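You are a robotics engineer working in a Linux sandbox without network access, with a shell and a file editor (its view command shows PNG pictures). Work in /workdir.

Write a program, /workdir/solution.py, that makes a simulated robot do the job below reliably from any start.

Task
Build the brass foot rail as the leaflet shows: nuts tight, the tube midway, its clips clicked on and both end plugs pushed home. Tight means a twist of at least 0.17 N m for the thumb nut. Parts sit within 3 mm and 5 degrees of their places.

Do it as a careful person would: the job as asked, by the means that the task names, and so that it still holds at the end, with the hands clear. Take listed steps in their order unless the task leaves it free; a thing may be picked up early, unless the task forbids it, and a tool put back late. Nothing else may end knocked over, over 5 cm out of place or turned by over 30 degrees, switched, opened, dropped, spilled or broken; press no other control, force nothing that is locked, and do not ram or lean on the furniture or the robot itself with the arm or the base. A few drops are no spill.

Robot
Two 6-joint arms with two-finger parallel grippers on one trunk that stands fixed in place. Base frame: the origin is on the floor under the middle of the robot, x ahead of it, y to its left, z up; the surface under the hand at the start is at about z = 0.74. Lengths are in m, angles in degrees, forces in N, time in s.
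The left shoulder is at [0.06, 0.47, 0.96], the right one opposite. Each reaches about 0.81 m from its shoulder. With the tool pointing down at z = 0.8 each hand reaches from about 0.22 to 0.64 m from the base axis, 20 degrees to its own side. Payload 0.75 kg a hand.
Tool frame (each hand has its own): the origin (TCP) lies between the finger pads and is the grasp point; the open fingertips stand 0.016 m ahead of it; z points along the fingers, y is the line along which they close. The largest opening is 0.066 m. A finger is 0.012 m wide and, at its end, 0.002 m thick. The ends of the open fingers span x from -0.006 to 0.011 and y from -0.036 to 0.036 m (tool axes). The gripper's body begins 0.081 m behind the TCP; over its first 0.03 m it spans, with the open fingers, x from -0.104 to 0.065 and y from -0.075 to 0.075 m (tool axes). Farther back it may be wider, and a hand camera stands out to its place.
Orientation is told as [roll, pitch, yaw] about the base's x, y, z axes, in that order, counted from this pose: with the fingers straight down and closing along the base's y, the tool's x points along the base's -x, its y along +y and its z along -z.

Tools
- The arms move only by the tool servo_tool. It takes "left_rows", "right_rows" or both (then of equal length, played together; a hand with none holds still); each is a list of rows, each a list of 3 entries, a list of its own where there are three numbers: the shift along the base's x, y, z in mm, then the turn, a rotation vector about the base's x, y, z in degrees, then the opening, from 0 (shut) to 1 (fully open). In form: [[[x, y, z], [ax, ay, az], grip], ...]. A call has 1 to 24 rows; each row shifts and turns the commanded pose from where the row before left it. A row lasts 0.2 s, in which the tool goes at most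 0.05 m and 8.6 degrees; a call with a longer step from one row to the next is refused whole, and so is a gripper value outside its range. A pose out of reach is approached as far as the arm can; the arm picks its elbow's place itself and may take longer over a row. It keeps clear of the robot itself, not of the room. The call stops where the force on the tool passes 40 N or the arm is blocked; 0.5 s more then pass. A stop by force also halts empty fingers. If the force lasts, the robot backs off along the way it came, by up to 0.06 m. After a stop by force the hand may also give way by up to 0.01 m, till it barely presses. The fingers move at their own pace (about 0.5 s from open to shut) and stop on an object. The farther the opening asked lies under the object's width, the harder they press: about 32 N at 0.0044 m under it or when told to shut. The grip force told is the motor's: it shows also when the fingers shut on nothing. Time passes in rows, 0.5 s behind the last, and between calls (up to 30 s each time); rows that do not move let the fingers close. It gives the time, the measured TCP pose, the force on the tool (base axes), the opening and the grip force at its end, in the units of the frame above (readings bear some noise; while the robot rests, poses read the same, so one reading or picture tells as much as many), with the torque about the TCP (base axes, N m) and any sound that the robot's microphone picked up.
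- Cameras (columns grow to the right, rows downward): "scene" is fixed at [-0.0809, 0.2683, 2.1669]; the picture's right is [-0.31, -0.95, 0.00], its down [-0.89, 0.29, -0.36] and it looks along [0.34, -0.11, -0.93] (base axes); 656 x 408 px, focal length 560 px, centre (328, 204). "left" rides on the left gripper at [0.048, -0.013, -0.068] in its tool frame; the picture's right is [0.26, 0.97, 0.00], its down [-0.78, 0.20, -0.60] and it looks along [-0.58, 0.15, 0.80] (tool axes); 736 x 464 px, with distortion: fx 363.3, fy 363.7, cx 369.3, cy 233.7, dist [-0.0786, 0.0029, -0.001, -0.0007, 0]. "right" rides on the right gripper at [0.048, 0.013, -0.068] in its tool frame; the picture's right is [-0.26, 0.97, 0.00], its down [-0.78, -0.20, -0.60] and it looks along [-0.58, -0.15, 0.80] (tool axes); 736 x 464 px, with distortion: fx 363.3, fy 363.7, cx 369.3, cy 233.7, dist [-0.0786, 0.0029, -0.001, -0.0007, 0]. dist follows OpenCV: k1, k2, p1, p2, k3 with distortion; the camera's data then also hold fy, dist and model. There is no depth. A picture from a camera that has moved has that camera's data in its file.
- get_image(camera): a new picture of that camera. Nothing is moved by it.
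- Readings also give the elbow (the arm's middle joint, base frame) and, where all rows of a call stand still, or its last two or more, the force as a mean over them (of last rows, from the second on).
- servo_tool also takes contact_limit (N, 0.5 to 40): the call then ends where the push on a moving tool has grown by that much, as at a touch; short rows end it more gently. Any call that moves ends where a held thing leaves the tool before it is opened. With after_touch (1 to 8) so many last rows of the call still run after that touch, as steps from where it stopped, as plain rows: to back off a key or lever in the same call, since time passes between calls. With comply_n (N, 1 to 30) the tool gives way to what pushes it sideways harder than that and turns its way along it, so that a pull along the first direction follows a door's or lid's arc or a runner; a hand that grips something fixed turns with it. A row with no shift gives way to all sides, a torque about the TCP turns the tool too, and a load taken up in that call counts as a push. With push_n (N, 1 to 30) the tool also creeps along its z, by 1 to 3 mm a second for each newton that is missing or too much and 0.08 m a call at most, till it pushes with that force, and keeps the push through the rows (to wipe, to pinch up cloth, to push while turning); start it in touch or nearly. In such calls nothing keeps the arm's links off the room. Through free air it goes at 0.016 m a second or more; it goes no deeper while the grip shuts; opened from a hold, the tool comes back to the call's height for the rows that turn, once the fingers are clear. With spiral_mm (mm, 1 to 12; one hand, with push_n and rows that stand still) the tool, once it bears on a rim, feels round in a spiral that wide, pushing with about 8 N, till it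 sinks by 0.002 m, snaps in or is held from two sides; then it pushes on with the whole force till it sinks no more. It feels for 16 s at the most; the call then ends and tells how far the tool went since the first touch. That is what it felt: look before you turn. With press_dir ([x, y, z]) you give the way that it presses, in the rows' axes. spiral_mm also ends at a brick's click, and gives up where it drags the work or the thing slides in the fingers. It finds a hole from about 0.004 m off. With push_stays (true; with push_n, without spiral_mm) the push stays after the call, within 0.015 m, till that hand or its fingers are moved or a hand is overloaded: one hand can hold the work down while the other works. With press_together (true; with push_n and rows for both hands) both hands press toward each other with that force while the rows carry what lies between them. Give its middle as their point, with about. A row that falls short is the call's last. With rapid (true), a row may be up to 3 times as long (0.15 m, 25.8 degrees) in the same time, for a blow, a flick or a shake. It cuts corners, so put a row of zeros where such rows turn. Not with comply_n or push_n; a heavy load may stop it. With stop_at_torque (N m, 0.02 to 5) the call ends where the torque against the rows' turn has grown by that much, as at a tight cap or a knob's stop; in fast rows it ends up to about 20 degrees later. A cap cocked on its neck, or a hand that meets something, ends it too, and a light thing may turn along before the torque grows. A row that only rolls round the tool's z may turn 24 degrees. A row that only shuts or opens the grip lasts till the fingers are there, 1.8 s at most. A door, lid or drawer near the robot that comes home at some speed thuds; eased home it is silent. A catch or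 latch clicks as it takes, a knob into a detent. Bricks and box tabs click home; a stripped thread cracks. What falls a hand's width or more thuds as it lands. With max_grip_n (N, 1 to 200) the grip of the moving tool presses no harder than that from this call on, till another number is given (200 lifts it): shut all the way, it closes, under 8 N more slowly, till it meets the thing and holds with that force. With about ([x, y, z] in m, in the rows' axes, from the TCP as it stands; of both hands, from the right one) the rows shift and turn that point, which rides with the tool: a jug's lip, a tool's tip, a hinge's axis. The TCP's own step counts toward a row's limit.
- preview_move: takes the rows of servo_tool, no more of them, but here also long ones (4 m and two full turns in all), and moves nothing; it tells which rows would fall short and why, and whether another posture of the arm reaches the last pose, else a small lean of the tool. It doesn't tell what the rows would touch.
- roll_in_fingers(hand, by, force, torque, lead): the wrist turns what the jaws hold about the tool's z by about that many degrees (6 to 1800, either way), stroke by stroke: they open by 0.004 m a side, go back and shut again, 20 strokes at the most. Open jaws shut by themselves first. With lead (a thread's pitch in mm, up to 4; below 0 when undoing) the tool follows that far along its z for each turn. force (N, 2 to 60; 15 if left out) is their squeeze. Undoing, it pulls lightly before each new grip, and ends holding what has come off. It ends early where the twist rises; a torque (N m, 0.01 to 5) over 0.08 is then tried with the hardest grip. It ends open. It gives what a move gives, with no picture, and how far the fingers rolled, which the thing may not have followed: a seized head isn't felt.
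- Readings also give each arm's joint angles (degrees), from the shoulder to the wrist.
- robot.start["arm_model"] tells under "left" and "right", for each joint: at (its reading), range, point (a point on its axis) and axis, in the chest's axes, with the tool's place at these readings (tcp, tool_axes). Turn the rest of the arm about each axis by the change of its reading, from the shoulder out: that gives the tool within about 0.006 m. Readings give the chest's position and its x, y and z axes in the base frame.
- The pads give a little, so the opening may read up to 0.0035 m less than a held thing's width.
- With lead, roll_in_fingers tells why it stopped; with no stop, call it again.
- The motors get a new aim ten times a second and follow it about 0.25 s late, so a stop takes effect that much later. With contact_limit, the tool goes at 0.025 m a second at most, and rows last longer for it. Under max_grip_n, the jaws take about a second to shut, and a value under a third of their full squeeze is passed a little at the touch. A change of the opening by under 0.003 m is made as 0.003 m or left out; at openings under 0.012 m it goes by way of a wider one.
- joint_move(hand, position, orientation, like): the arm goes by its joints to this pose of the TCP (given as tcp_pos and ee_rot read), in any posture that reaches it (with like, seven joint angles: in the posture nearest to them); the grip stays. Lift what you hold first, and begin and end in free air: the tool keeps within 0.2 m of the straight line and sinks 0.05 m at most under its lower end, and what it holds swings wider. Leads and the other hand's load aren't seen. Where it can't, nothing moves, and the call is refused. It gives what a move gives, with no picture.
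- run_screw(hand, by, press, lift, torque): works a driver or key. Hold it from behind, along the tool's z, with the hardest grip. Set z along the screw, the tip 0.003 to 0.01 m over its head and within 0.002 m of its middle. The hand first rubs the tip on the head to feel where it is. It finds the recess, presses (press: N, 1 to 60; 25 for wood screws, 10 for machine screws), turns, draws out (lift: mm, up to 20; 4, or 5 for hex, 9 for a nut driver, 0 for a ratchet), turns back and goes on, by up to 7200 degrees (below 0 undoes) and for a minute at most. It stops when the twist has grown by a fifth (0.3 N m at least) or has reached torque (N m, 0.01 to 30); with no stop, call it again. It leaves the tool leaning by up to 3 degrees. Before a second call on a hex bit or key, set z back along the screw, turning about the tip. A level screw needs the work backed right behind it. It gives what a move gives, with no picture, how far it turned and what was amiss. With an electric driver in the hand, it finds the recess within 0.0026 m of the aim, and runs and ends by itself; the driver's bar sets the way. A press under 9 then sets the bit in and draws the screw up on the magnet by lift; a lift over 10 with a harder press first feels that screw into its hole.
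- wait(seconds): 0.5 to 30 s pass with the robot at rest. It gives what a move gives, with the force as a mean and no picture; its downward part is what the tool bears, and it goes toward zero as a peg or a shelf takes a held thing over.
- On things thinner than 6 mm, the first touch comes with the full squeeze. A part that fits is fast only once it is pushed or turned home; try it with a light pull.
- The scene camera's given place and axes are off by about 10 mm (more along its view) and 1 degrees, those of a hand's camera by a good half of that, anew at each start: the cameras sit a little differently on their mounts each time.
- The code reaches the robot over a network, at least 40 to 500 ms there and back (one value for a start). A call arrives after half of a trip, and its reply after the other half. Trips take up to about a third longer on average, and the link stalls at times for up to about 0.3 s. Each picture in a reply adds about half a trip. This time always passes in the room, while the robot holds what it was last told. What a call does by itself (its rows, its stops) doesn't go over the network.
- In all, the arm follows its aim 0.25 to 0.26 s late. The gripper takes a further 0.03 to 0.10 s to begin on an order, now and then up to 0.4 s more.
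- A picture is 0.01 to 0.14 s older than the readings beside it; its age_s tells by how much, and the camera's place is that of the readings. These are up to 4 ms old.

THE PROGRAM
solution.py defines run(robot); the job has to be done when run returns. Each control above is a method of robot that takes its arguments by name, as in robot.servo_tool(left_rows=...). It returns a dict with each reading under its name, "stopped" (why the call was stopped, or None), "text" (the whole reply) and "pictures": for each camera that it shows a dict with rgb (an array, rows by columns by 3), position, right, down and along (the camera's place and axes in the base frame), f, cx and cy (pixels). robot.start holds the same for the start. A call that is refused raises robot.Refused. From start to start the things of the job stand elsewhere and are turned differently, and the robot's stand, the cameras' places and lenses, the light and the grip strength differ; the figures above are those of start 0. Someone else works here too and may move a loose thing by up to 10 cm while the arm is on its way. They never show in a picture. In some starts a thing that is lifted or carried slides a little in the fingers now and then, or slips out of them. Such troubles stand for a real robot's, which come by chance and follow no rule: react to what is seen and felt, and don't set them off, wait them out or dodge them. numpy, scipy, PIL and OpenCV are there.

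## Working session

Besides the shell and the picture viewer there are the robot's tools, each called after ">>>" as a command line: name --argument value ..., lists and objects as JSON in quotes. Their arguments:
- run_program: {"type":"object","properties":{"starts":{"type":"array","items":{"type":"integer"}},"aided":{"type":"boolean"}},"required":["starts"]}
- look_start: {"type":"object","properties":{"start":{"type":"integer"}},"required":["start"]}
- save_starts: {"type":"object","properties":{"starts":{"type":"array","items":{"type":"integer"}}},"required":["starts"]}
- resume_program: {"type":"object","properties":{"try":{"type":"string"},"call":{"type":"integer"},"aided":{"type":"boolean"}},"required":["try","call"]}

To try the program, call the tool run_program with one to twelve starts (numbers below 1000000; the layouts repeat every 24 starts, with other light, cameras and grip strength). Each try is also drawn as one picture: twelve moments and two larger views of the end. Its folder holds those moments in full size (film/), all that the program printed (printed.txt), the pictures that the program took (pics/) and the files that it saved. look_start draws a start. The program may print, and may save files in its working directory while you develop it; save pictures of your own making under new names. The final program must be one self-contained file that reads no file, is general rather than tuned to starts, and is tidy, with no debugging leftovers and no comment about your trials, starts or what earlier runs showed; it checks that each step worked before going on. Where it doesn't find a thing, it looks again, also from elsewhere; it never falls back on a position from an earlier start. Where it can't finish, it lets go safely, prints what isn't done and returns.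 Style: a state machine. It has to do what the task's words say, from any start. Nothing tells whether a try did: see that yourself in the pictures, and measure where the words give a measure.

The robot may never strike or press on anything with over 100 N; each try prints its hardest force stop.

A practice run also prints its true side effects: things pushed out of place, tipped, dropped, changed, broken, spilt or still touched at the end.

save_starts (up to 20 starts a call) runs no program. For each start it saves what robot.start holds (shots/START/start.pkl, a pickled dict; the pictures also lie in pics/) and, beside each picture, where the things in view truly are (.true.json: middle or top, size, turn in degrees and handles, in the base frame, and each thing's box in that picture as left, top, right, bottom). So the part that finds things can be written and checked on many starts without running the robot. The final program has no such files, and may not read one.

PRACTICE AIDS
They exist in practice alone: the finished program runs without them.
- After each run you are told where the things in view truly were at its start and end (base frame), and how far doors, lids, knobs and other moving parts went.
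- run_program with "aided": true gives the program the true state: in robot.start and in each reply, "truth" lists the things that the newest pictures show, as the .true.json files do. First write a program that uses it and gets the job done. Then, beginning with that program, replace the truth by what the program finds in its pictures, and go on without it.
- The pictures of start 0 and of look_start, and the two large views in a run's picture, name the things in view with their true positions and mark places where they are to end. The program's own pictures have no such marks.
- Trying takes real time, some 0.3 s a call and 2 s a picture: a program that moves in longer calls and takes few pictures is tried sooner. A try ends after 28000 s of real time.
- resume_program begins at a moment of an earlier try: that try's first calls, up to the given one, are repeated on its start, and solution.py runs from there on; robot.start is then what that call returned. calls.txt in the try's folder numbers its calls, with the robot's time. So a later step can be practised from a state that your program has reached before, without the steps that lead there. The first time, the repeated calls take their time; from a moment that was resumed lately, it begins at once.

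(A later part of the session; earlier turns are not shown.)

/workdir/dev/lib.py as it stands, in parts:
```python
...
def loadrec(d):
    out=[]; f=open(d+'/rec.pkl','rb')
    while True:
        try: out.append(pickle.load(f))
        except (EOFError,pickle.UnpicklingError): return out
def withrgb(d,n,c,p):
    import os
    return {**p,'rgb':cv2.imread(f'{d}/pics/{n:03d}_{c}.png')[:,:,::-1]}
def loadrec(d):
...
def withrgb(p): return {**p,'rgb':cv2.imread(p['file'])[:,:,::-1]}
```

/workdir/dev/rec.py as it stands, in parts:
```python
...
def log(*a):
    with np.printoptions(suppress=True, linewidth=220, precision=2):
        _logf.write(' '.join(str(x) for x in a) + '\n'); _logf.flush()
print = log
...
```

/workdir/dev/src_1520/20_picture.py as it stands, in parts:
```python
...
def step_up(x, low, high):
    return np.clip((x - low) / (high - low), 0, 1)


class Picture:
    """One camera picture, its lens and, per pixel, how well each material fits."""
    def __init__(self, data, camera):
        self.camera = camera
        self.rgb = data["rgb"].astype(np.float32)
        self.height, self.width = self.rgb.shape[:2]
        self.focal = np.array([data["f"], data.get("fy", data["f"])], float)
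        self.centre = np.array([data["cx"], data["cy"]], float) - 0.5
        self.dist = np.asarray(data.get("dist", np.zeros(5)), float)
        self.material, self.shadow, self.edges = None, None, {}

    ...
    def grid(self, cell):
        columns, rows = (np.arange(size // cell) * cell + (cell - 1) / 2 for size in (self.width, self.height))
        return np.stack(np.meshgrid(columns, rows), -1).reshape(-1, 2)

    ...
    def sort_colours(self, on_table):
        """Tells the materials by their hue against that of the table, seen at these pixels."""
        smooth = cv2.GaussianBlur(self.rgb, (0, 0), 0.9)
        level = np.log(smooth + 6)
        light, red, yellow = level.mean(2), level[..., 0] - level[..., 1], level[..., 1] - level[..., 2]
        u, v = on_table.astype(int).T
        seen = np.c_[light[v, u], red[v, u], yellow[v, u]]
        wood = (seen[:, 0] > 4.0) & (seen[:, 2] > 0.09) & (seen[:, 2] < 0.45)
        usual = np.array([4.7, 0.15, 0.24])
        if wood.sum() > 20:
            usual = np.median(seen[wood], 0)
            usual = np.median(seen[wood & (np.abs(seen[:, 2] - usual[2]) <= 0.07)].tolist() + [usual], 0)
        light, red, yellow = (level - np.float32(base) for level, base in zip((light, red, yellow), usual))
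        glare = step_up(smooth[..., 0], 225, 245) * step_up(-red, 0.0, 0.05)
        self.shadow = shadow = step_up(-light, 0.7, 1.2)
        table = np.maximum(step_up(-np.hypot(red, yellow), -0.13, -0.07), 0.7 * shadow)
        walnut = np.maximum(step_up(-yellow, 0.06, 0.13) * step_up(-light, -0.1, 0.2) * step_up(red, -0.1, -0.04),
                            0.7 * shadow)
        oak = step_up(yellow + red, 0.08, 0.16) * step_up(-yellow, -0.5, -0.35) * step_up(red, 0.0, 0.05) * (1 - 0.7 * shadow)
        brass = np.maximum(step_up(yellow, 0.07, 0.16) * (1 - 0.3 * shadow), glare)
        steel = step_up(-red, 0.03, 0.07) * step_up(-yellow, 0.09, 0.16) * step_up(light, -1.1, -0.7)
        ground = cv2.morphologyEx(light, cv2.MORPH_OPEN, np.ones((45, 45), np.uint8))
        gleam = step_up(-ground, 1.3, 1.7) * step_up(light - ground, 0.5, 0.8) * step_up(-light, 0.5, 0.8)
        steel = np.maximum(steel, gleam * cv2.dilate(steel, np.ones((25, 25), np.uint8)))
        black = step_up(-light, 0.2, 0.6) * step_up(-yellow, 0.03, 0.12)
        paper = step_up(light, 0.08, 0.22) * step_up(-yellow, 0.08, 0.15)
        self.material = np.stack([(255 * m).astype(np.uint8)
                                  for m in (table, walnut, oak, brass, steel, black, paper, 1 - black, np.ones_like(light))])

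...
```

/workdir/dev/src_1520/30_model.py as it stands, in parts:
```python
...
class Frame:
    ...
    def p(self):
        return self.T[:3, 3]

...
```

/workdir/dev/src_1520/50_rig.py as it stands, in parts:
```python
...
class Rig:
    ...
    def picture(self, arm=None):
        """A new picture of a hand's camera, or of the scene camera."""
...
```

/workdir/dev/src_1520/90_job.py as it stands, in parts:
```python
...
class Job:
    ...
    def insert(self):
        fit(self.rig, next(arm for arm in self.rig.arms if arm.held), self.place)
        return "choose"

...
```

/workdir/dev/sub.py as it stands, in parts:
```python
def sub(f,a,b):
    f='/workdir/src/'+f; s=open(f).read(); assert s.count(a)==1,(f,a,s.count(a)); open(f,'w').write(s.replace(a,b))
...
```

View /workdir/v/a.png

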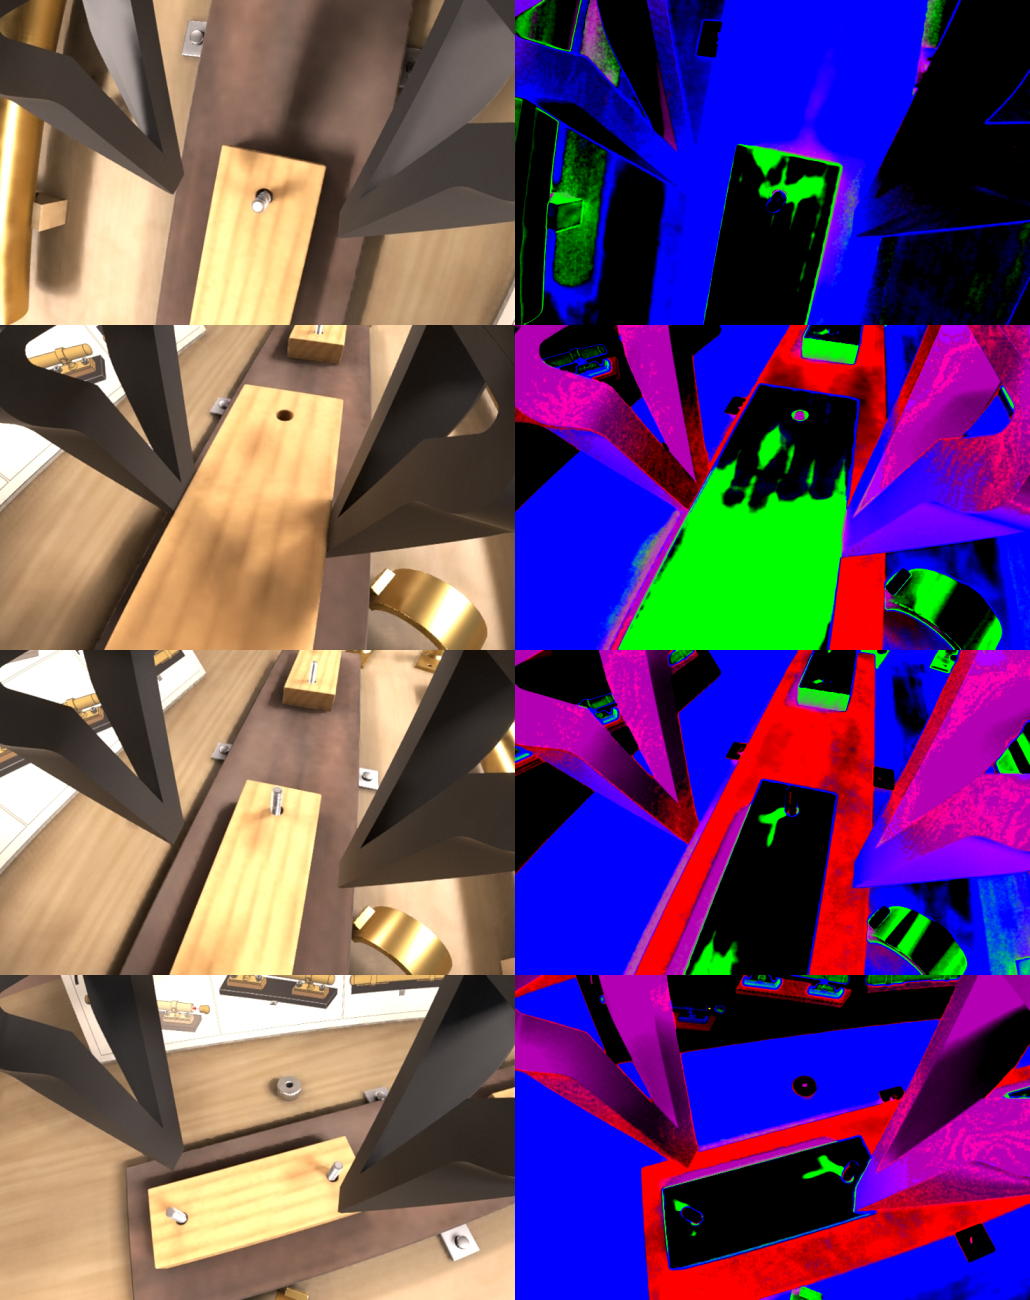

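```bash
cd /workdir && cat src/35_find.py src/52_survey.py
```

```text
# ---------------------------------------------------------------- finding parts

LEVELS = (0, BLOCK_Z, PLATE_Z)


def lying(kind, tip=(0, 0, 0), rise=0.0):
    """The pose of a part that lies on the table, tipped over by a turn given in degrees."""
    R = turn(np.array(tip) * DEG)
    return pose((0, 0, TABLE_Z + rise - (SHAPES[kind].corners @ R.T)[:, 2].min()), R)


def silhouette(picture, shape, T, scale):
    """The mask of a shape at pose T, scaled, and the picture's pixel at the mask's corner."""
    pixels = picture.project(carry(inv(picture.camera.T) @ T, shape.triangles.reshape(-1, 3))).clip(-2000, 3000)
    corner = pixels.min(0) - 5 / scale
    mask = np.zeros(np.ceil((pixels.max(0) - corner) * scale + 6).astype(int)[::-1], np.uint8)
    corners = np.round((pixels - corner) * scale * 16).astype(np.int32).reshape(-1, 3, 2)
    a, b = corners[:, 1] - corners[:, 0], corners[:, 2] - corners[:, 0]
    for triangle in corners[a[:, 0] * b[:, 1] < a[:, 1] * b[:, 0]]:
        cv2.fillConvexPoly(mask, triangle, 1, cv2.LINE_8, 4)
    return mask, corner


def patch(size):
    return cv2.getStructuringElement(cv2.MORPH_ELLIPSE, (size, size))


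def on_plane(picture, pixels, z):
    T = picture.camera.T
    rays = picture.rays(pixels) @ T[:3, :3].T
    return T[:3, 3] + rays * ((z - T[2, 3]) / np.minimum(rays[:, 2], -1e-3))[:, None]


def match_shape(picture, shape, rest, yaws, pixel, reach, evidence, seen):
    """The pose near a pixel at which the shape, lying as at rest, covers the evidence best."""
    middle = carry(rest, shape.middle)
    spot = on_plane(picture, [pixel], middle[2])[0]
    distance = norm(spot - picture.camera.p)
    span = 2 * shape.radius * picture.focal[0] / distance
    if not 4 < span < 1200:
        return 0.0, rest
    scale = min(1.0, max(48, 24 * shape.radius / np.sort(shape.high - shape.low)[1]) / span)
    half = int((0.8 * span + reach) * scale) + 12
    corner = np.asarray(pixel) - half / scale
    warp = np.array([[scale, 0, -corner[0] * scale], [0, scale, -corner[1] * scale]])
    blur = max(1, int(1 / scale))
    evidence, seen = (cv2.warpAffine(cv2.blur(m, (blur, blur)), warp, (2 * half, 2 * half))
                      for m in (evidence * seen, seen))
    best = 0.0, rest
    for yaw in yaws:
        T = flat_pose(spot[0], spot[1], 0, yaw) @ shifted(rest, (-middle[0], -middle[1], 0))
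        inner, origin = silhouette(picture, shape, T, scale)
        if max(inner.shape) >= 2 * half:
            continue
        border = (cv2.dilate(inner, np.ones((7, 7), np.uint8)) - inner).astype(np.float32)
        inner = cv2.blur(inner.astype(np.float32), (3, 3)) * inner
        inner = np.clip(2 * inner - 1, 0, 1)
        hit, known, spill = (cv2.matchTemplate(a, b, cv2.TM_CCORR)
                             for a, b in ((evidence, inner), (seen, inner), (evidence, border)))
        score = hit / (0.75 * known + 0.25 * inner.sum() + spill * (0.6 * inner.sum() / border.sum() + 0.3))
        _, top, _, at = cv2.minMaxLoc(score)
        if top > best[0]:
            place = on_plane(picture, [pixel + corner + np.array(at) / scale - origin], middle[2])[0]
            best = top, shifted(T, place - spot)
    return best


def sweep(picture, face, near, evidence, seen):
    """The pose near a point at which a face covers the evidence and its surroundings don't, if both its ends are seen."""
    middle, sides = np.array(face[0]) * MM, np.array(face[1:]) * MM
    grid = np.array(list(itertools.product(np.linspace(-1, 1, 11), np.linspace(-1, 1, 5))))
    rim, sizes = grid[np.abs(grid).max(1) == 1], np.linalg.norm(sides, axis=1)
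    probes = middle + np.r_[grid * (1 - 0.008 / sizes), rim * (1 + 0.016 / sizes)] @ sides
    spots = near + np.array(list(itertools.product(np.arange(-0.22, 0.221, 0.01), np.arange(-0.3, 0.31, 0.015), [0])))
    maps, layers = np.array([evidence - 0.3, -evidence, seen]) * seen * 255, np.repeat([0, 1], [len(grid), len(rim)])
    best = 0.25, None
    for yaw in np.arange(48, 133, 3) * DEG:
        points = spots[:, None] + probes @ turn(EZ * yaw).T
        pixels = picture.project(carry(inv(picture.camera.T), points.reshape(-1, 3))).reshape(len(spots), -1, 2)
        fits = picture.share(layers, pixels, maps) * picture.inside(pixels)
        scores = fits[:, :len(grid)].mean(1) + 0.7 * fits[:, len(grid):].mean(1)
        k = scores.argmax()
        if scores[k] > best[0]:
            shown = (picture.share(2, pixels[k], maps) * picture.inside(pixels[k]))[len(grid):]
            best = scores[k], flat_pose(*spots[k], yaw) if min(shown[:5].mean(), shown[-5:].mean()) > 0.5 else None
    log('  sweep', round(best[0], 2))
    return best[1]


class Expected:
    """What a picture should show by the present estimate, and where it shows the bare table or board."""

    CELL = 4

    def __init__(self, picture, bodies):
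        self.picture = picture
        self.grid = picture.grid(self.CELL)
        T = picture.camera.T
        rays = picture.rays(self.grid) @ T[:3, :3].T
        depth, self.stuff, self.who = cast(bodies, T[:3, 3], rays)
        self.level = self.spread(T[2, 3] + rays[:, 2] * depth - TABLE_Z)
        self.bare = self.showing(TABLE, WALNUT)
        self.clear = cv2.erode(self.spread(~np.isin(self.stuff, (BLACK, PAPER))), patch(11))

    def spread(self, cells):
        picture = self.picture
        cells = cells.reshape(picture.height // self.CELL, -1).astype(np.float32)
        return cv2.resize(cells, (picture.width, picture.height), interpolation=cv2.INTER_NEAREST)

    def showing(self, *materials):
        return cv2.erode(self.spread(np.isin(self.stuff, materials)), patch(11))

    def in_view(self, shape, T):
        """The share of a shape that is neither outside the picture nor behind the fingers or the leaflet."""
        pixels = self.picture.project(carry(inv(self.picture.camera.T) @ T, shape.hull))
        u, v = pixels[self.picture.inside(pixels, 3)].astype(int).T
        return self.clear[v, u].sum() / len(pixels)

    def presence(self, body):
        """The share of a body's pixels, those in deep shadow left out, that have its colour."""
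        pixels = self.grid[(self.who == id(body)) & (self.stuff == body.shape.material)]
        lit = 1 - self.picture.shadow[tuple(pixels[:, ::-1].astype(int).T)]
        return self.picture.share(body.shape.material, pixels) @ lit / lit.sum() if lit.sum() > 5 else np.nan


def sightings(picture, expected, tips, on_parts):
    """For each patch of colour on the bare table or board (steel also on_parts), the (score, kind, pose) that may explain it."""
    colours = picture.material * np.float32(1 / 255)
    found = []
    for materials in ((OAK, BRASS), (STEEL,)):
        ground = expected.showing(TABLE, WALNUT, OAK, BRASS) if on_parts and STEEL in materials else expected.bare
        seen = ground * (1 - 0.7 * picture.shadow * expected.spread(expected.stuff != WALNUT))
        mask = (colours[list(materials)].max(0) * ground > 0.5).astype(np.uint8)
        mask = cv2.morphologyEx(cv2.morphologyEx(mask, cv2.MORPH_CLOSE, patch(3)), cv2.MORPH_OPEN, patch(5))
        _, labels, stats, middles = cv2.connectedComponentsWithStats(mask)
        for label in range(1, len(stats)):
            (*_, width, height, area), middle = stats[label], middles[label]
            level = np.percentile(expected.level[labels == label], 20)
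            rise = min(LEVELS, key=lambda z: abs(z - level))
            area *= (norm(on_plane(picture, [middle], TABLE_Z + rise + 0.015)[0] - picture.camera.p) / picture.focal[0]) ** 2
            options = []
            for kind, tip in tips:
                shape = SHAPES[kind]
                sides = np.sort(shape.high - shape.low)
                if shape.material in materials and 0.25 * sides[0] * sides[2] < area < 8 * sides[1] * sides[2]:
                    yaws = np.arange(0, 360 if any(tip) else 1 if kind in ROUND else 180, min(20, 0.7 / shape.radius))
                    score, T = match_shape(picture, shape, lying(kind, tip, rise), yaws * DEG, middle, max(width, height) / 3,
                                           colours[shape.material], seen)
                    options.append((score - 0.03 * any(tip), kind, T))
            found.append(sorted(options, key=lambda option: -option[0]))
    return sorted(filter(None, found), key=lambda options: -options[0][0])


def let_down(props, shape, T):
    """The pose in which a shape comes to rest on the table and the props, when let down from over pose T."""
    middle = carry(T, shape.middle)
    steps = np.arange(-shape.radius, shape.radius, 3 * MM)
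    spots = np.array([(x, y, 0) for x in steps for y in steps])
    under = shape.cast(carry(inv(T), middle - EZ * 2), unit(spots + EZ * 2) @ T[:3, :3])[0] - np.linalg.norm(spots + EZ * 2, axis=1)
    spots, under = spots[under < np.inf], under[under < np.inf]
    over = np.linalg.norm(spots - EZ * 2, axis=1) - cast(props, middle + EZ * 2, unit(spots - EZ * 2))[0]
    if np.ptp(over) < MM:
        return shifted(T, EZ * (over - under).max())
    rise, along_x, along_y = linprog([1, 0, 0], -np.c_[np.ones(len(spots)), spots[:, :2]], under - over,
                                     bounds=[(None, None), (-0.6, 0.6), (-0.6, 0.6)]).x
    return pose(middle + EZ * rise, turn(np.arctan([along_y, -along_x, 0]))) @ pose(-middle) @ T


def propped(picture, props, shape, T):
    """Poses that look much like T in a picture, but in which a shape lies at another level or leans on the props."""
    middle = carry(T, shape.middle)
    ray = (picture.camera.p - middle) / (picture.camera.p - middle)[2]
    level = shifted(T, ray * (TABLE_Z - carry(T, shape.corners)[:, 2].min()))
    poses = [shifted(level, ray * rise) for rise in LEVELS]
    for rise in (0.01, 0.025, 0.04, 0.055, 0.075):
        rest = let_down(props, shape, shifted(level, ray * rise))
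        away = carry(rest, shape.middle) - middle
        if norm(ray * away[2] - away) < 0.008:
            poses.append(shifted(rest, ray * away[2] - away))
    return poses


def turned_over(kind):
    return pose(EZ * SHAPES[kind].high[2], turn(EX * np.pi))


@functools.lru_cache
def likenesses(kind):
    """The turns that leave a part as it was."""
    flips = [np.eye(4), turned_over(kind)] if kind == "block" else [np.eye(4)]
    return [pose(R=turn(EZ * a * DEG)) @ flip for a in range(0, 360, 15 if kind in ROUND else 180) for flip in flips]


def apart(kind, A, B):
    """How far a part at pose A is, at the most, from looking as it does at pose B."""
    points = SHAPES[kind].corners[::7]
    return min(np.linalg.norm(carry(A @ like, points) - carry(B, points), axis=1).max() for like in likenesses(kind))


# ---------------------------------------------------------------- surveying the table

# Turns, in degrees, by which a part may lie tipped over, and those from which it falls back upright.
UPRIGHT = (0, 0, 0)
TIPS = {"block": [(90, 0, 0)], "bracket": [(79.4, 0, 0), (0, 135, 0), (180, 0, 0)], "nut": [(90, 0, 0)],
        "clip": [(0, 90, 0), (90, 0, 0), (180, 0, 0)], "plug": [(83, 0, 0), (180, 0, 0)]}
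LEANS = {"block": [(50, 0, 0)], "bracket": [(30, 0, 0), (0, 40, 0)], "nut": [(42, 0, 0)], "clip": [(40, 0, 0)], "plug": []}


def view_of(rig, arm, x, y, distance, swing=0.0, z=TABLE_Z):
    """The tool's pose from which the hand's camera looks at a point, turned aside by swing degrees."""
    target, room, options = np.array([x, y, z]), rig.room(), []
    bearing = np.arctan2(*(target - arm.linkage.shoulder)[1::-1]) + arm.side * swing * DEG
    for lean in range(20, -41, -10):
        R = turn(EZ * bearing) @ TOOL_DOWN @ turn(EY * lean * DEG)
        T = pose(target - R @ (unit(arm.mount[:3, :3] @ [0, -0.25, 1]) * distance + arm.mount[:3, 3]), R)
        if min(room.body_gap(T), room.finger_gap(T, arm.OPENING)) > 0.015:
            options.append((strain(arm, T) + ((lean - 20) / 40) ** 2, T))
    cost, T = min(options, key=lambda option: option[0], default=(np.inf, None))
    return T if cost < np.inf else None


def calibrate_cameras(rig):
    """Measures, by the open fingers, how each camera sits on its hand."""
    waiting = list(rig.arms)
    for x, y, swing, least in ((0.42, 0.42, 0, 0.6), (0.52, 0.38, 40, 0.6), (0.42, 0.34, -30, 0.55), (0.45, 0.45, 15, 0.4)):
        rig.travel({arm: view_of(rig, arm, x, arm.side * y, 0.35, swing) for arm in waiting}, Arm.OPENING)
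        for arm in list(waiting):
            arm.camera.put(arm.mount, arm.MOUNT_SPREAD, arm)
            shares = rig.measure(rig.picture(arm), arm.fingers, 0)
            log('fingers', arm.name, np.round(list(shares.values()), 2), rig.model.x[arm.camera.index] / U)
            if np.mean(list(shares.values())) > least:
                waiting.remove(arm)
        if not waiting:
            return
    raise Trouble("a hand's camera does not show its fingers")


def unseen(rig):
    return [kind for kind in FACES if all(body.kind != kind for body in rig.parts + rig.obstacles)]


def beside_arms(rig, picture):
    """The part of the scene camera's picture in which the arms hide nothing."""
    mask = np.ones((picture.height, picture.width), np.uint8)
    for arm in rig.arms:
        shoulder, elbow, wrist = arm.linkage.chain(arm.q)[2][1:4]
        hand = carry(arm.T, np.r_[BODY_SKIN, FINGER_SKIN + FINGER_SIDE * arm.width / 2])
        links = [np.array([a, b])[:, None] + 0.05 * np.r_[np.eye(3), -np.eye(3)] for a, b in ((shoulder, elbow), (elbow, wrist))]
        for points in [hand] + links:
            pixels = picture.project(carry(inv(picture.camera.T), points.reshape(-1, 3))).clip(-5000, 5000)
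            cv2.fillConvexPoly(mask, cv2.convexHull(pixels.astype(np.int32)), 0)
    return cv2.erode(mask, patch(15))


def find_big(rig, arm=None):
    """Looks for the unseen big things by the scene camera, or by a hand's; adds those that the picture's edges bear out."""
    picture, model = rig.picture(arm), rig.model
    rig.measure(picture, [body for body in rig.parts + rig.obstacles if body.kind in FACES], 0.4)
    colours = picture.material * np.float32(1 / 255)
    expected = Expected(picture, [] if arm is None else arm.fingers)
    free = beside_arms(rig, picture) if arm is None else expected.clear
    table = cv2.dilate(expected.bare, patch(11)) * free
    looks = {"board": (0, colours[WALNUT] * (1 - colours[STEEL]), table, [0.1, 0.02, 0.02], 0.45),
             "tube": (0.012, colours[BRASS], table, [6, 0.2, 0], 0.47),
             "leaflet": (0, cv2.morphologyEx(colours[PAPER], cv2.MORPH_CLOSE, patch(15)), free, [2, 1, 1], 0.55)}
    for kind in unseen(rig):
        rise, evidence, seen, spread, least = looks[kind]
        T = sweep(picture, FACES[kind], np.array([AHEAD[kind], 0, TABLE_Z + rise]), evidence, seen)
        if T is not None:
            body, among = Part(model, kind), rig.obstacles if kind == "leaflet" else rig.parts
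            body.put(T, [30, 30, *spread, 3])
            among.append(body)
            share = rig.measure(picture, [body], least)[body]
            log('  big', kind, round(share, 2), body.p, round(yaw_of(body.T) / DEG))
            if share < least:
                among.remove(body)
            elif kind == "board":
                rig.board = body


def find_big_things(rig):
    """Looks for board, tube and leaflet by the scene camera and, while one is not found, from other places."""
    find_big(rig)
    for (aside, swing), arm in itertools.product(((0, 0), (0.1, 30), (-0.1, -15)), rig.arms):
        views = [view_of(rig, arm, AHEAD[kind], arm.side * aside, 0.52, swing) for kind in unseen(rig)]
        for view in [view for view in views if view is not None][:1]:
            rig.travel({arm: view, rig.other(arm): park_pose(rig.other(arm))}, Arm.OPENING)
            find_big(rig, arm)
            find_big(rig)


def check_parts(rig, picture, spared=None):
    """Measures the loose parts in a hand's picture and forgets those that are gone; gives the shares of their edges found."""
    arm = picture.camera.parent
    expected = Expected(picture, rig.in_sight(arm))
    shown = [part for part in rig.loose() if expected.in_view(part.shape, part.T) > 0.3]
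    shares = rig.measure(picture, [rig.board] + [body for body in rig.obstacles if body.kind == "leaflet"] + shown, 0.25)
    expected = Expected(picture, rig.in_sight(arm))
    for part in shown:
        in_view = expected.in_view(part.shape, part.T)
        part.merit = min(part.merit + in_view * (shares[part] - 0.4) * (shares[part] > 0), 0.6)
        part.sure = part.sure or part.merit > 0.2 and part.stands_on_table
        gone = in_view > 0.7 and expected.presence(part) + shares[part] < (0.4 if part.kind == "nut" else 0.8)
        if gone:
            shares[part] = 0.0
        if (gone or part.merit < 0) and part is not spared:
            log('  gone', part.kind, part.p, round(shares[part], 2), expected.presence(part))
            rig.forget(part)
    return shares


def strange_patches(rig, picture):
    """For each patch in a hand's picture that no known thing explains, the likely (score, kind, pose) of a part there."""
    expected, lost = Expected(picture, rig.in_sight(picture.camera.parent)), fallen(rig)
    tips = [(kind, tip) for kind in TIPS for tip in [UPRIGHT] + TIPS[kind] * (kind in lost)]

    def likely(score, kind, T):
        score, in_view = score + 0.1 * (kind in missing(rig)), expected.in_view(SHAPES[kind], T)
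        return score > (0.5 if kind in lost else 0.6) and in_view > 0.4 and score + in_view > 1.2

    for options in sightings(picture, expected, tips, "nut" in lost):
        if any(likely(*option) for option in options):
            yield options if options[0][1] == "nut" else [option for option in options if likely(*option)][:3]


def observe(rig, picture, spared=None):
    """Checks the known parts in a hand's picture and adds new ones; gives the known ones' shares."""
    shares = check_parts(rig, picture, spared)
    for options in strange_patches(rig, picture):
        options = [(0.3 * score, kind, T) for score, kind, T in options
                   if can_lie(rig, kind, T) and all(norm(carry(T, SHAPES[kind].middle) - spot) > 0.02 for spot in rig.phantoms)]
        part = adopt(rig, [picture], options, 0.4)
        if part is not None:
            wanted = sum(other.kind == part.kind and other.sure for other in rig.parts) <= KIT[part.kind]
            part.sure = part.merit > 0.2 and part.stands_on_table
            if not (part.sure or wanted):
                rig.forget(part)
    return shares


def can_lie(rig, kind, T):
    """Whether a part at pose T would be borne by something, and lie in nothing else."""
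    shape, room = SHAPES[kind], Room([body for body in rig.parts if body.sure])
    core = np.concatenate([np.linspace(middle - half / 2, middle + half / 2, 5) for middle, half, _ in shape.solids])
    return room.gap_to(carry(T, core), False) > -MM and rig.room().gap_to(carry(T, shape.hull)) < 6 * MM


def adopt(rig, pictures, options, least):
    """Adds and gives the part, of some (credit, kind, pose), that the pictures' edges bear out best, if well enough."""
    model, trials = rig.model, []
    model.spare.append(model.grow(6))
    x, P = model.x, model.P

    def add(kind, T):
        model.x, model.P = x.copy(), P.copy()
        part = Part(model, kind)
        rig.parts.append(part)
        part.lay(T, 8, 8)
        bodies = rig.in_sight(pictures[0].camera.parent)
        shares = model.fit([(picture, part) for picture in pictures], bodies)
        if len(pictures) > 1:
            counts = np.array([len(Outline(picture, part, bodies, 4).points) for picture in pictures]) + 1
            if len(options) > 1: log('    option', kind, T[:3, 3] * 1e3, T[:3, 2], np.array(shares), counts, '->', part.p * 1e3, part.T[:3, 2])
            shares = [np.average(shares + [0.2], weights=np.r_[counts, counts.max() / 2])]
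        part.merit = shares[0] - 0.4
        return part

    for credit, kind, T in options:
        part = add(kind, T)
        rig.forget(part)
        known = any(other.kind == kind and other.sure and norm(other.p - part.p) < 6 * MM for other in rig.parts)
        if part.merit + 0.4 > least and not known:
            trials.append((part.merit + credit, kind, T))
    model.x, model.P = x, P
    return add(*max(trials, key=lambda trial: trial[0])[1:]) if trials else None


def close_views(rig, spot):
    """Up to three (arm, tool pose) from which a camera sees a spot from near by, each from another side."""
    options, chosen = [], []
    for arm, swing, distance in itertools.product(rig.arms, range(-150, 151, 30), (0.17, 0.23)):
        T = view_of(rig, arm, *spot[:2], distance, swing, spot[2])
        if T is not None:
            eye = (T @ arm.mount)[:3, 3]
            if cast(rig.parts + rig.obstacles, eye, unit(spot - eye)[None])[0][0] > norm(spot - eye) - 0.012:
                options.append((strain(arm, T) + 12 * distance, arm, T, spot - eye))

    def cost(option):
        return option[0] + sum(5 * np.exp(-angle_between(option[3], other[3]) / 0.35) + 0.3 * (option[1] is not other[1])
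                               for other in chosen)

    while options and len(chosen) < 3:
        chosen.append(options.pop(int(np.argmin([cost(option) for option in options]))))
    return sorted((option[1:3] for option in chosen), key=lambda view: view[0].side)


def examine(rig, kind, T, seats):
    """Looks from several sides at where a part seemed to lie, and adds it if one pose explains all the pictures."""
    shape, pictures = SHAPES[kind], []
    spot = carry(T, shape.middle)
    props = [body for body in rig.parts + rig.obstacles if body.kind not in ("leaflet", "trunk")
             and (body.is_loose or body.kind not in ("tube", "clip", "plug"))]
    poses = [T]
    for arm, view in close_views(rig, spot):
        rig.travel({arm: view, rig.other(arm): park_pose(rig.other(arm))}, Arm.OPENING)
        picture = rig.picture(arm)
        check_parts(rig, picture)
        for _, other, T in itertools.chain(*strange_patches(rig, picture)):
            if other == kind and norm(carry(T, shape.middle) - spot) < 0.035 + shape.radius:
                poses += propped(picture, props, shape, T)
        picture.camera, T = Frame(rig.model), picture.camera.T
        picture.camera.put(T, [0.7] * 3 + [0.1] * 3)
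        pictures.append(picture)
    options = [(0.03, kind, T) for other, T in seats if other == kind and norm(T[:3, 3] - spot) < 0.035 + shape.radius]
    for T in poses:
        if can_lie(rig, kind, T) and all(apart(kind, T, option[2]) > 5 * MM for option in options):
            options.append((0.03 * (T[2, 2] > 0.9999), kind, T))
    log('  examine', kind, spot * 1e3, len(pictures), 'pictures', len(options), 'options', truth_near(rig, kind, spot, .07))
    if not pictures or adopt(rig, pictures, options[:60], 0.42) is None:
        rig.phantoms.append(spot)
    rig.model.spare += [picture.camera.index for picture in pictures]


def clear_doubts(rig, seats):
    """Examines the parts that aren't sure, the likeliest first, for as long as their kind is missing."""
    doubtful = sorted((part for part in rig.loose() if not part.sure), key=lambda part: -part.merit)
    guesses = [(part.kind, part.T) for part in doubtful]
    for part in doubtful:
        rig.forget(part)
    for kind, T in guesses:
        if kind in missing(rig):
            examine(rig, kind, T, seats)


def look_from(rig, views):
    """Observes the table by each arm that can take its view, given as (x, y, distance, swing)."""
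    poses = {arm: view_of(rig, arm, *view) for arm, view in views.items()}
    poses = {arm: T for arm, T in poses.items() if T is not None}
    if poses:
        rig.travel({arm: poses.get(arm, park_pose(arm)) for arm in rig.arms}, Arm.OPENING)
    for arm in poses:
        observe(rig, rig.picture(arm))


def survey(rig):
    """Looks over the board and both sides of the table, which also shows how the arms truly stand."""
    x, y = rig.board.p[:2]
    for ahead, aside, distance, swing in ((0, 0.13, 0.35, 0), (0, 0.22, 0.28, -50), (0, 0.2, 0.28, 75), (-0.2, 0.14, 0.35, -20)):
        look_from(rig, {arm: (x + ahead, y + arm.side * aside, distance, swing) for arm in rig.arms})
    for x, y, swing in ((0.38, 0.43, 0), (0.58, 0.4, 40)):
        look_from(rig, {arm: (x, arm.side * y, 0.35, swing) for arm in rig.arms})


def missing(rig):
    return [kind for kind, count in KIT.items() if sum(part.kind == kind and part.sure for part in rig.parts) < count]


def fallen(rig):
    return rig.dropped.intersection(missing(rig))


def search(rig, offset, seats):
    """Looks round where a part was last seen, then all over the table, for as long as small parts are missing.

    The seats are the (kind, pose) of the empty places, into which a part may have dropped.
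    """
    views, near, rig.phantoms = [], rig.last_seen, []
    if near is not None:
        arms = sorted(rig.arms, key=lambda arm: norm(near - arm.linkage.shoulder))
        views += [{arms[i]: (*near[:2], distance, swing + offset)}
                  for i, distance, swing in ((0, 0.3, 0), (0, 0.3, 60), (0, 0.3, -60), (1, 0.35, 0), (0, 0.2, 20))]
    for swing in (offset - 35, offset + 50):
        views += [{arm: (x, arm.side * y, 0.29, swing) for arm in rig.arms}
                  for x, y in ((0.66, 0.32), (0.6, 0.52), (0.36, 0.52), (0.3, 0.28), (0.5, 0.3))]
        views += [{arm: (rig.board.p[0] + ahead, rig.board.p[1] + arm.side * 0.06, 0.27, swing)}
                  for arm in rig.arms for ahead in (-0.25, -0.1, 0.1)]
    clear_doubts(rig, seats)
    for view in views:
        if set(missing(rig)) <= {"tube"}:
            return
        log('search', missing(rig))
        look_from(rig, view)
        clear_doubts(rig, seats)
    rig.dropped.update(missing(rig))


def park_pose(arm):
    return pose((0.26, arm.side * 0.44, 1.04), turn(EZ * arm.side * 20 * DEG) @ TOOL_DOWN)


def park(rig, *arms):
    """Takes arms to their own sides of the table."""
    goals = {arm: park_pose(arm) for arm in arms if norm(arm.p - park_pose(arm)[:3, 3]) > 0.03}
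    if goals:
        rig.travel(goals, rest=0)
```

```bash
cd /workdir && cat > dev/t74.py <<'E'
exec(open('/workdir/dev/lib.py').read())
d='runs/044_start218'; R=[e for e in loadrec(d) if e[0]!='note']
def get(c):
    k=max(i for i,e in enumerate(R) if i<=c and e[0]=='get_image'); cam,p=list(R[k][2]['pictures'].items())[0]
    return cv2.GaussianBlur(cv2.rotate(withrgb(p)['rgb'],cv2.ROTATE_180).astype(np.float32),(0,0),1.5)
for c,y0,pts in ((99,0,[(250,280),(290,180),(230,220),(120,280),(60,310),(450,290),(505,310)]),(120,650,[(270,880),(240,950),(300,820),(400,800),(80,880),(430,760)]),(122,975,[(250,1200),(180,1240),(60,1200),(420,1260)])):
    im=get(c)
    for x,y in pts:
        v=im[int((y-y0)/.7),int(x/.7)]; l=np.log(v+6); print(c,(x,y),v.round(),round(l.mean(),2),round(l[0]-l[1],3),round(l[1]-l[2],3))
import glob
for r in sorted(glob.glob('runs/04[34]_start*'))+sorted(glob.glob('runs/037_start*')):
    out=[]
    for cam in ('left','right'):
        fs=sorted(glob.glob(f'{r}/pics/*_{cam}.*g'))[:60:3]
        v=[]
        for f in fs:
            im=cv2.imread(f); v.append((((im[...,2]>248)&(im[...,0]<215)).mean()))
        out.append(f'{cam} {np.mean(v):.3f} {np.max(v):.3f}')
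    print(r,*out)
E
python3 dev/t74.py
```

```text
99 (250, 280) [255. 242. 162.] 5.4 0.052 0.391
99 (290, 180) [236. 175. 112.] 5.15 0.288 0.434
99 (230, 220) [255. 251. 171.] 5.43 0.013 0.375
99 (120, 280) [255. 239. 192.] 5.45 0.06 0.214
99 (60, 310) [255. 224. 185.] 5.42 0.127 0.186
99 (450, 290) [189. 151. 111.] 5.03 0.215 0.294
99 (505, 310) [233. 211. 191.] 5.38 0.095 0.094
120 (270, 880) [255. 255. 175.] 5.44 -0.0 0.368
120 (240, 950) [255. 224. 142.] 5.33 0.124 0.443
120 (300, 820) [255. 236. 159.] 5.39 0.077 0.384
120 (400, 800) [32. 27. 24.] 3.51 0.155 0.101
120 (80, 880) [226. 183. 134.] 5.21 0.206 0.3
120 (430, 760) [44. 39. 36.] 3.82 0.12 0.074
122 (250, 1200) [254. 230. 149.] 5.36 0.093 0.42
122 (180, 1240) [255. 226. 145.] 5.34 0.116 0.427
122 (60, 1200) [209. 169. 127.] 5.14 0.207 0.272
122 (420, 1260) [207. 171. 134.] 5.16 0.185 0.232
runs/043_start200 left 0.002 0.009 right 0.004 0.010
runs/043_start201 left 0.002 0.010 right 0.001 0.005
runs/043_start202 left 0.004 0.016 right 0.000 0.001
runs/043_start203 left 0.001 0.003 right 0.001 0.003
runs/043_start204 left 0.002 0.011 right 0.002 0.005
runs/043_start205 left 0.004 0.018 right 0.005 0.022
runs/043_start206 left 0.001 0.004 right 0.000 0.002
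runs/043_start207 left 0.002 0.014 right 0.002 0.010
runs/043_start208 left 0.002 0.010 right 0.002 0.007
runs/043_start209 left 0.009 0.048 right 0.004 0.036
runs/043_start210 left 0.000 0.000 right 0.001 0.006
runs/043_start211 left 0.002 0.013 right 0.002 0.005
runs/044_start212 left 0.000 0.003 right 0.003 0.014
runs/044_start213 left 0.000 0.001 right 0.003 0.008
runs/044_start214 left 0.005 0.016 right 0.003 0.012
runs/044_start215 left 0.004 0.015 right 0.000 0.000
runs/044_start217 left 0.000 0.000 right 0.001 0.006
runs/044_start218 left 0.100 0.221 right 0.002 0.004
runs/044_start220 left 0.003 0.014 right 0.002 0.012
runs/044_start222 left 0.000 0.001 right 0.002 0.010
runs/044_start223 left 0.005 0.018 right 0.005 0.016
runs/044_start226 left 0.001 0.004 right 0.003 0.014
runs/044_start234 left 0.000 0.000 right 0.000 0.004
runs/044_start235 left 0.000 0.004 right 0.006 0.015
runs/037_start100 left 0.000 0.003 right 0.001 0.011
runs/037_start101 left 0.005 0.033 right 0.005 0.020
runs/037_start106 left 0.004 0.016 right 0.001 0.009
runs/037_start113 left 0.002 0.008 right 0.003 0.018
runs/037_start115 left 0.001 0.007 right 0.000 0.006
runs/037_start116 left 0.002 0.007 right 0.004 0.013
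runs/037_start117 left 0.003 0.012 right 0.004 0.013
runs/037_start118 left 0.001 0.008 right 0.000 0.003
runs/037_start119 left 0.003 0.017 right 0.000 0.003
runs/037_start120 left 0.000 0.002 right 0.001 0.005
runs/037_start121 left 0.005 0.016 right 0.001 0.008
runs/037_start122 left 0.002 0.012 right 0.002 0.015
```

```bash
cd /workdir && ls shots | wc -l && cat > dev/t75.py <<'E'
exec(open('/workdir/dev/lib.py').read())
import glob,pickle
rows=[]
def stats(rgb):
    rgb=rgb.astype(np.float32); s=cv2.GaussianBlur(rgb,(0,0),.9); l=np.log(s+6); y=l[...,1]-l[...,2]; r=l[...,0]-l[...,1]; L=l.mean(2)
    w=(L>3.8)&(y>.09)&(y<.45)
    g=rgb.mean(2); noise=np.median(np.abs(g-cv2.blur(g,(3,3)))[w])
    e=np.hypot(cv2.Sobel(g,-1,1,0,ksize=1),cv2.Sobel(g,-1,0,1,ksize=1)); g3=cv2.GaussianBlur(g,(0,0),2); e3=np.hypot(cv2.Sobel(g3,-1,1,0,ksize=1),cv2.Sobel(g3,-1,0,1,ksize=1))
    return np.median(s[...,0][w]),np.median(r[w]),np.median(y[w]),(s[...,0]>248).mean(),noise,np.percentile(e,99.7)/np.percentile(e3,99.7)
for f in sorted(glob.glob('shots/*/start.pkl')):
    st=pickle.load(open(f,'rb'))
    for c in ('left','right','scene'): rows.append((f.split('/')[1],c,*stats(st['pictures'][c]['rgb'])))
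import os
ran=[]
for d in sorted(glob.glob('runs/03[347]_start*')+glob.glob('runs/04[34]_start*')):
    st=pickle.load(open(d+'/rec.pkl','rb'))[0] if False else None
    for c in ('left','right'):
        fs=sorted(glob.glob(f'{d}/pics/*_{c}.*g'))
        if fs: ran.append((d[5:],c,*np.median([stats(cv2.imread(f)[...,::-1]) for f in fs[:6]],0)))
for name,rr in (('shots hand',[r for r in rows if r[1]!='scene']),('shots scene',[r for r in rows if r[1]=='scene']),('ran',ran)):
    print(name,len(rr))
    for i,n in enumerate(['R','red','yel','clip','noise','sharp']):
        o=sorted(rr,key=lambda r:r[2+i]); print(' ',n,[(r[0],r[1][0],round(float(r[2+i]),2)) for r in o[:3]+[o[len(o)//2]]+o[-3:]])
E
OMP_NUM_THREADS=1 python3 dev/t75.py
```

```text
104
shots hand 208
  R [('1052', 'l', 83.76), ('1044', 'l', 108.51), ('1016', 'l', 108.82), ('1012', 'r', 140.6), ('1054', 'r', 182.49), ('1', 'r', 185.55), ('1079', 'r', 214.49)]
  red [('22', 'r', -0.03), ('7', 'l', 0.06), ('1010', 'r', 0.07), ('1060', 'l', 0.15), ('1079', 'r', 0.22), ('0', 'r', 0.24), ('1024', 'r', 0.26)]
  yel [('1022', 'r', 0.13), ('11', 'r', 0.14), ('13', 'r', 0.15), ('1073', 'r', 0.23), ('1039', 'r', 0.3), ('1039', 'l', 0.31), ('1024', 'r', 0.31)]
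  clip [('1000', 'l', 0.0), ('1010', 'r', 0.0), ('1012', 'r', 0.0), ('1067', 'l', 0.0), ('22', 'l', 0.08), ('1023', 'l', 0.08), ('1079', 'r', 0.21)]
  noise [('1043', 'r', 0.41), ('1064', 'r', 0.41), ('16', 'l', 0.41), ('1036', 'r', 0.78), ('1005', 'l', 1.41), ('1039', 'l', 1.41), ('1059', 'l', 1.44)]
  sharp [('1064', 'r', 1.71), ('14', 'r', 1.77), ('6', 'l', 1.77), ('1050', 'l', 2.35), ('1035', 'l', 3.01), ('13', 'l', 3.06), ('1059', 'l', 3.08)]
shots scene 104
  R [('1052', 's', 96.8), ('1047', 's', 98.03), ('17', 's', 98.34), ('15', 's', 123.34), ('1045', 's', 160.64), ('1079', 's', 161.24), ('11', 's', 162.52)]
  red [('1040', 's', 0.0), ('17', 's', 0.04), ('1043', 's', 0.06), ('1027', 's', 0.14), ('1049', 's', 0.21), ('1060', 's', 0.23), ('1017', 's', 0.23)]
  yel [('1019', 's', 0.13), ('1022', 's', 0.14), ('11', 's', 0.16), ('6', 's', 0.22), ('1026', 's', 0.27), ('1039', 's', 0.27), ('18', 's', 0.27)]
  clip [('0', 's', 0.0), ('1', 's', 0.0), ('1006', 's', 0.0), ('1029', 's', 0.0), ('23', 's', 0.05), ('1071', 's', 0.05), ('1061', 's', 0.1)]
  noise [('1047', 's', 0.56), ('0', 's', 0.59), ('13', 's', 0.63), ('1006', 's', 1.04), ('1040', 's', 1.67), ('1068', 's', 1.7), ('1078', 's', 1.74)]
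  sharp [('1041', 's', 2.77), ('1010', 's', 2.83), ('1049', 's', 2.86), ('20', 's', 3.58), ('1031', 's', 4.51), ('14', 's', 4.51), ('1006', 's', 4.54)]
ran 120
  R [('043_start210', 'l', 99.55), ('044_start217', 'l', 104.17), ('044_start213', 'l', 110.86), ('037_start113', 'l', 136.39), ('043_start211', 'r', 178.49), ('044_start218', 'l', 182.13), ('033_start1', 'r', 182.49)]
  red [('044_start213', 'l', 0.05), ('033_start7', 'l', 0.06), ('033_start11', 'r', 0.1), ('044_start223', 'l', 0.15), ('044_start218', 'l', 0.21), ('034_start12', 'r', 0.22), ('033_start0', 'r', 0.25)]
  yel [('033_start11', 'r', 0.14), ('044_start213', 'l', 0.15), ('044_start222', 'l', 0.15), ('044_start214', 'l', 0.23), ('034_start18', 'l', 0.29), ('034_start12', 'r', 0.29), ('037_start120', 'l', 0.29)]
  clip [('033_start11', 'l', 0.0), ('033_start19', 'r', 0.0), ('034_start17', 'l', 0.0), ('033_start19', 'l', 0.0), ('043_start202', 'l', 0.03), ('033_start1', 'l', 0.04), ('044_start218', 'l', 0.14)]
  noise [('043_start200', 'l', 0.41), ('033_start2', 'r', 0.41), ('034_start16', 'l', 0.41), ('033_start9', 'l', 0.72), ('034_start15', 'l', 1.3), ('034_start19', 'l', 1.37), ('033_start19', 'l', 1.37)]
  sharp [('034_start6', 'l', 1.77), ('033_start7', 'r', 1.78), ('037_start113', 'r', 1.81), ('043_start202', 'r', 2.3), ('033_start13', 'l', 2.97), ('037_start119', 'r', 3.0), ('043_start205', 'l', 3.02)]
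```

```bash
cd /workdir && python3 - <<'E'
import sys; sys.path.insert(0,'dev')
from sub import sub
sub('20_picture.py','self.material, self.shadow, self.edges = None, None, {}','self.material, self.shadow, self.washed, self.edges = None, None, None, {}')
sub('20_picture.py','''wood = (seen[:, 0] > 4.0) & (seen[:, 2] > 0.09) & (seen[:, 2] < 0.45)''','''wood = (seen[:, 0] > 4.0) & (seen[:, 2] > 0.09) & (seen[:, 2] < 0.45) & (smooth[v, u, 0] < 248)''')
sub('20_picture.py','''        brass = np.maximum(step_up(yellow, 0.07''','''        # Where the picture is overexposed, its red and then its green are cut off and tell nothing of the hue.
        cut_red, cut_green, cut_blue = step_up(smooth, np.float32([240, 240, 215]), np.float32([252, 252, 235])).transpose(2, 0, 1)
        washed = cut_red * step_up(-np.abs(yellow), -0.13, -0.07)
        table = np.maximum(table, washed)
        oak = np.maximum(oak, cut_red * np.maximum(step_up(yellow, 0.04, 0.09), cut_green * (1 - cut_blue)))
        self.washed = cv2.dilate(cv2.morphologyEx(washed, cv2.MORPH_OPEN, np.ones((25, 25), np.uint8)), np.ones((5, 5), np.uint8))
        brass = np.maximum(step_up(yellow, 0.07''')
sub('35_find.py','''    colours = picture.material * np.float32(1 / 255)
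    found = []''','''    colours = picture.material * np.float32(1 / 255) * (1 - picture.washed)
    found = []''')
E
cat > dev/t73.py <<'E'
# colour maps: B table, G oak, R brass (as the finder sees them)
exec(open('/workdir/dev/lib.py').read())
ims=[]
def show(p):
    pic=Picture(p,None); pic.sort_colours(pic.grid(12))
    rgb=p['rgb'][...,::-1].copy()
    m=np.stack([pic.material[0],pic.material[2]*(1-pic.washed),pic.material[3]*(1-pic.washed)],-1).astype(np.uint8)
    ims.extend(cv2.resize(cv2.rotate(x,cv2.ROTATE_180),(368,232),interpolation=cv2.INTER_AREA) for x in (rgb,m))
d=sys.argv[1]; R=[e for e in loadrec(d) if e[0]!='note']
ks=[i for i,e in enumerate(R) if e[0]=='get_image' and 'left' in e[2]['pictures']]
for k in ks[1:7]+[k for k in ks if k in (99,120)]: show(withrgb(R[k][2]['pictures']['left']))
for s,c in (('1079','right'),('1023','left'),('1052','left'),('1079','left')): show(pickle.load(open(f'shots/{s}/start.pkl','rb'))['pictures'][c])
grid(ims,4)
E
python3 dev/t73.py runs/044_start218
```

```text
(no output)
```

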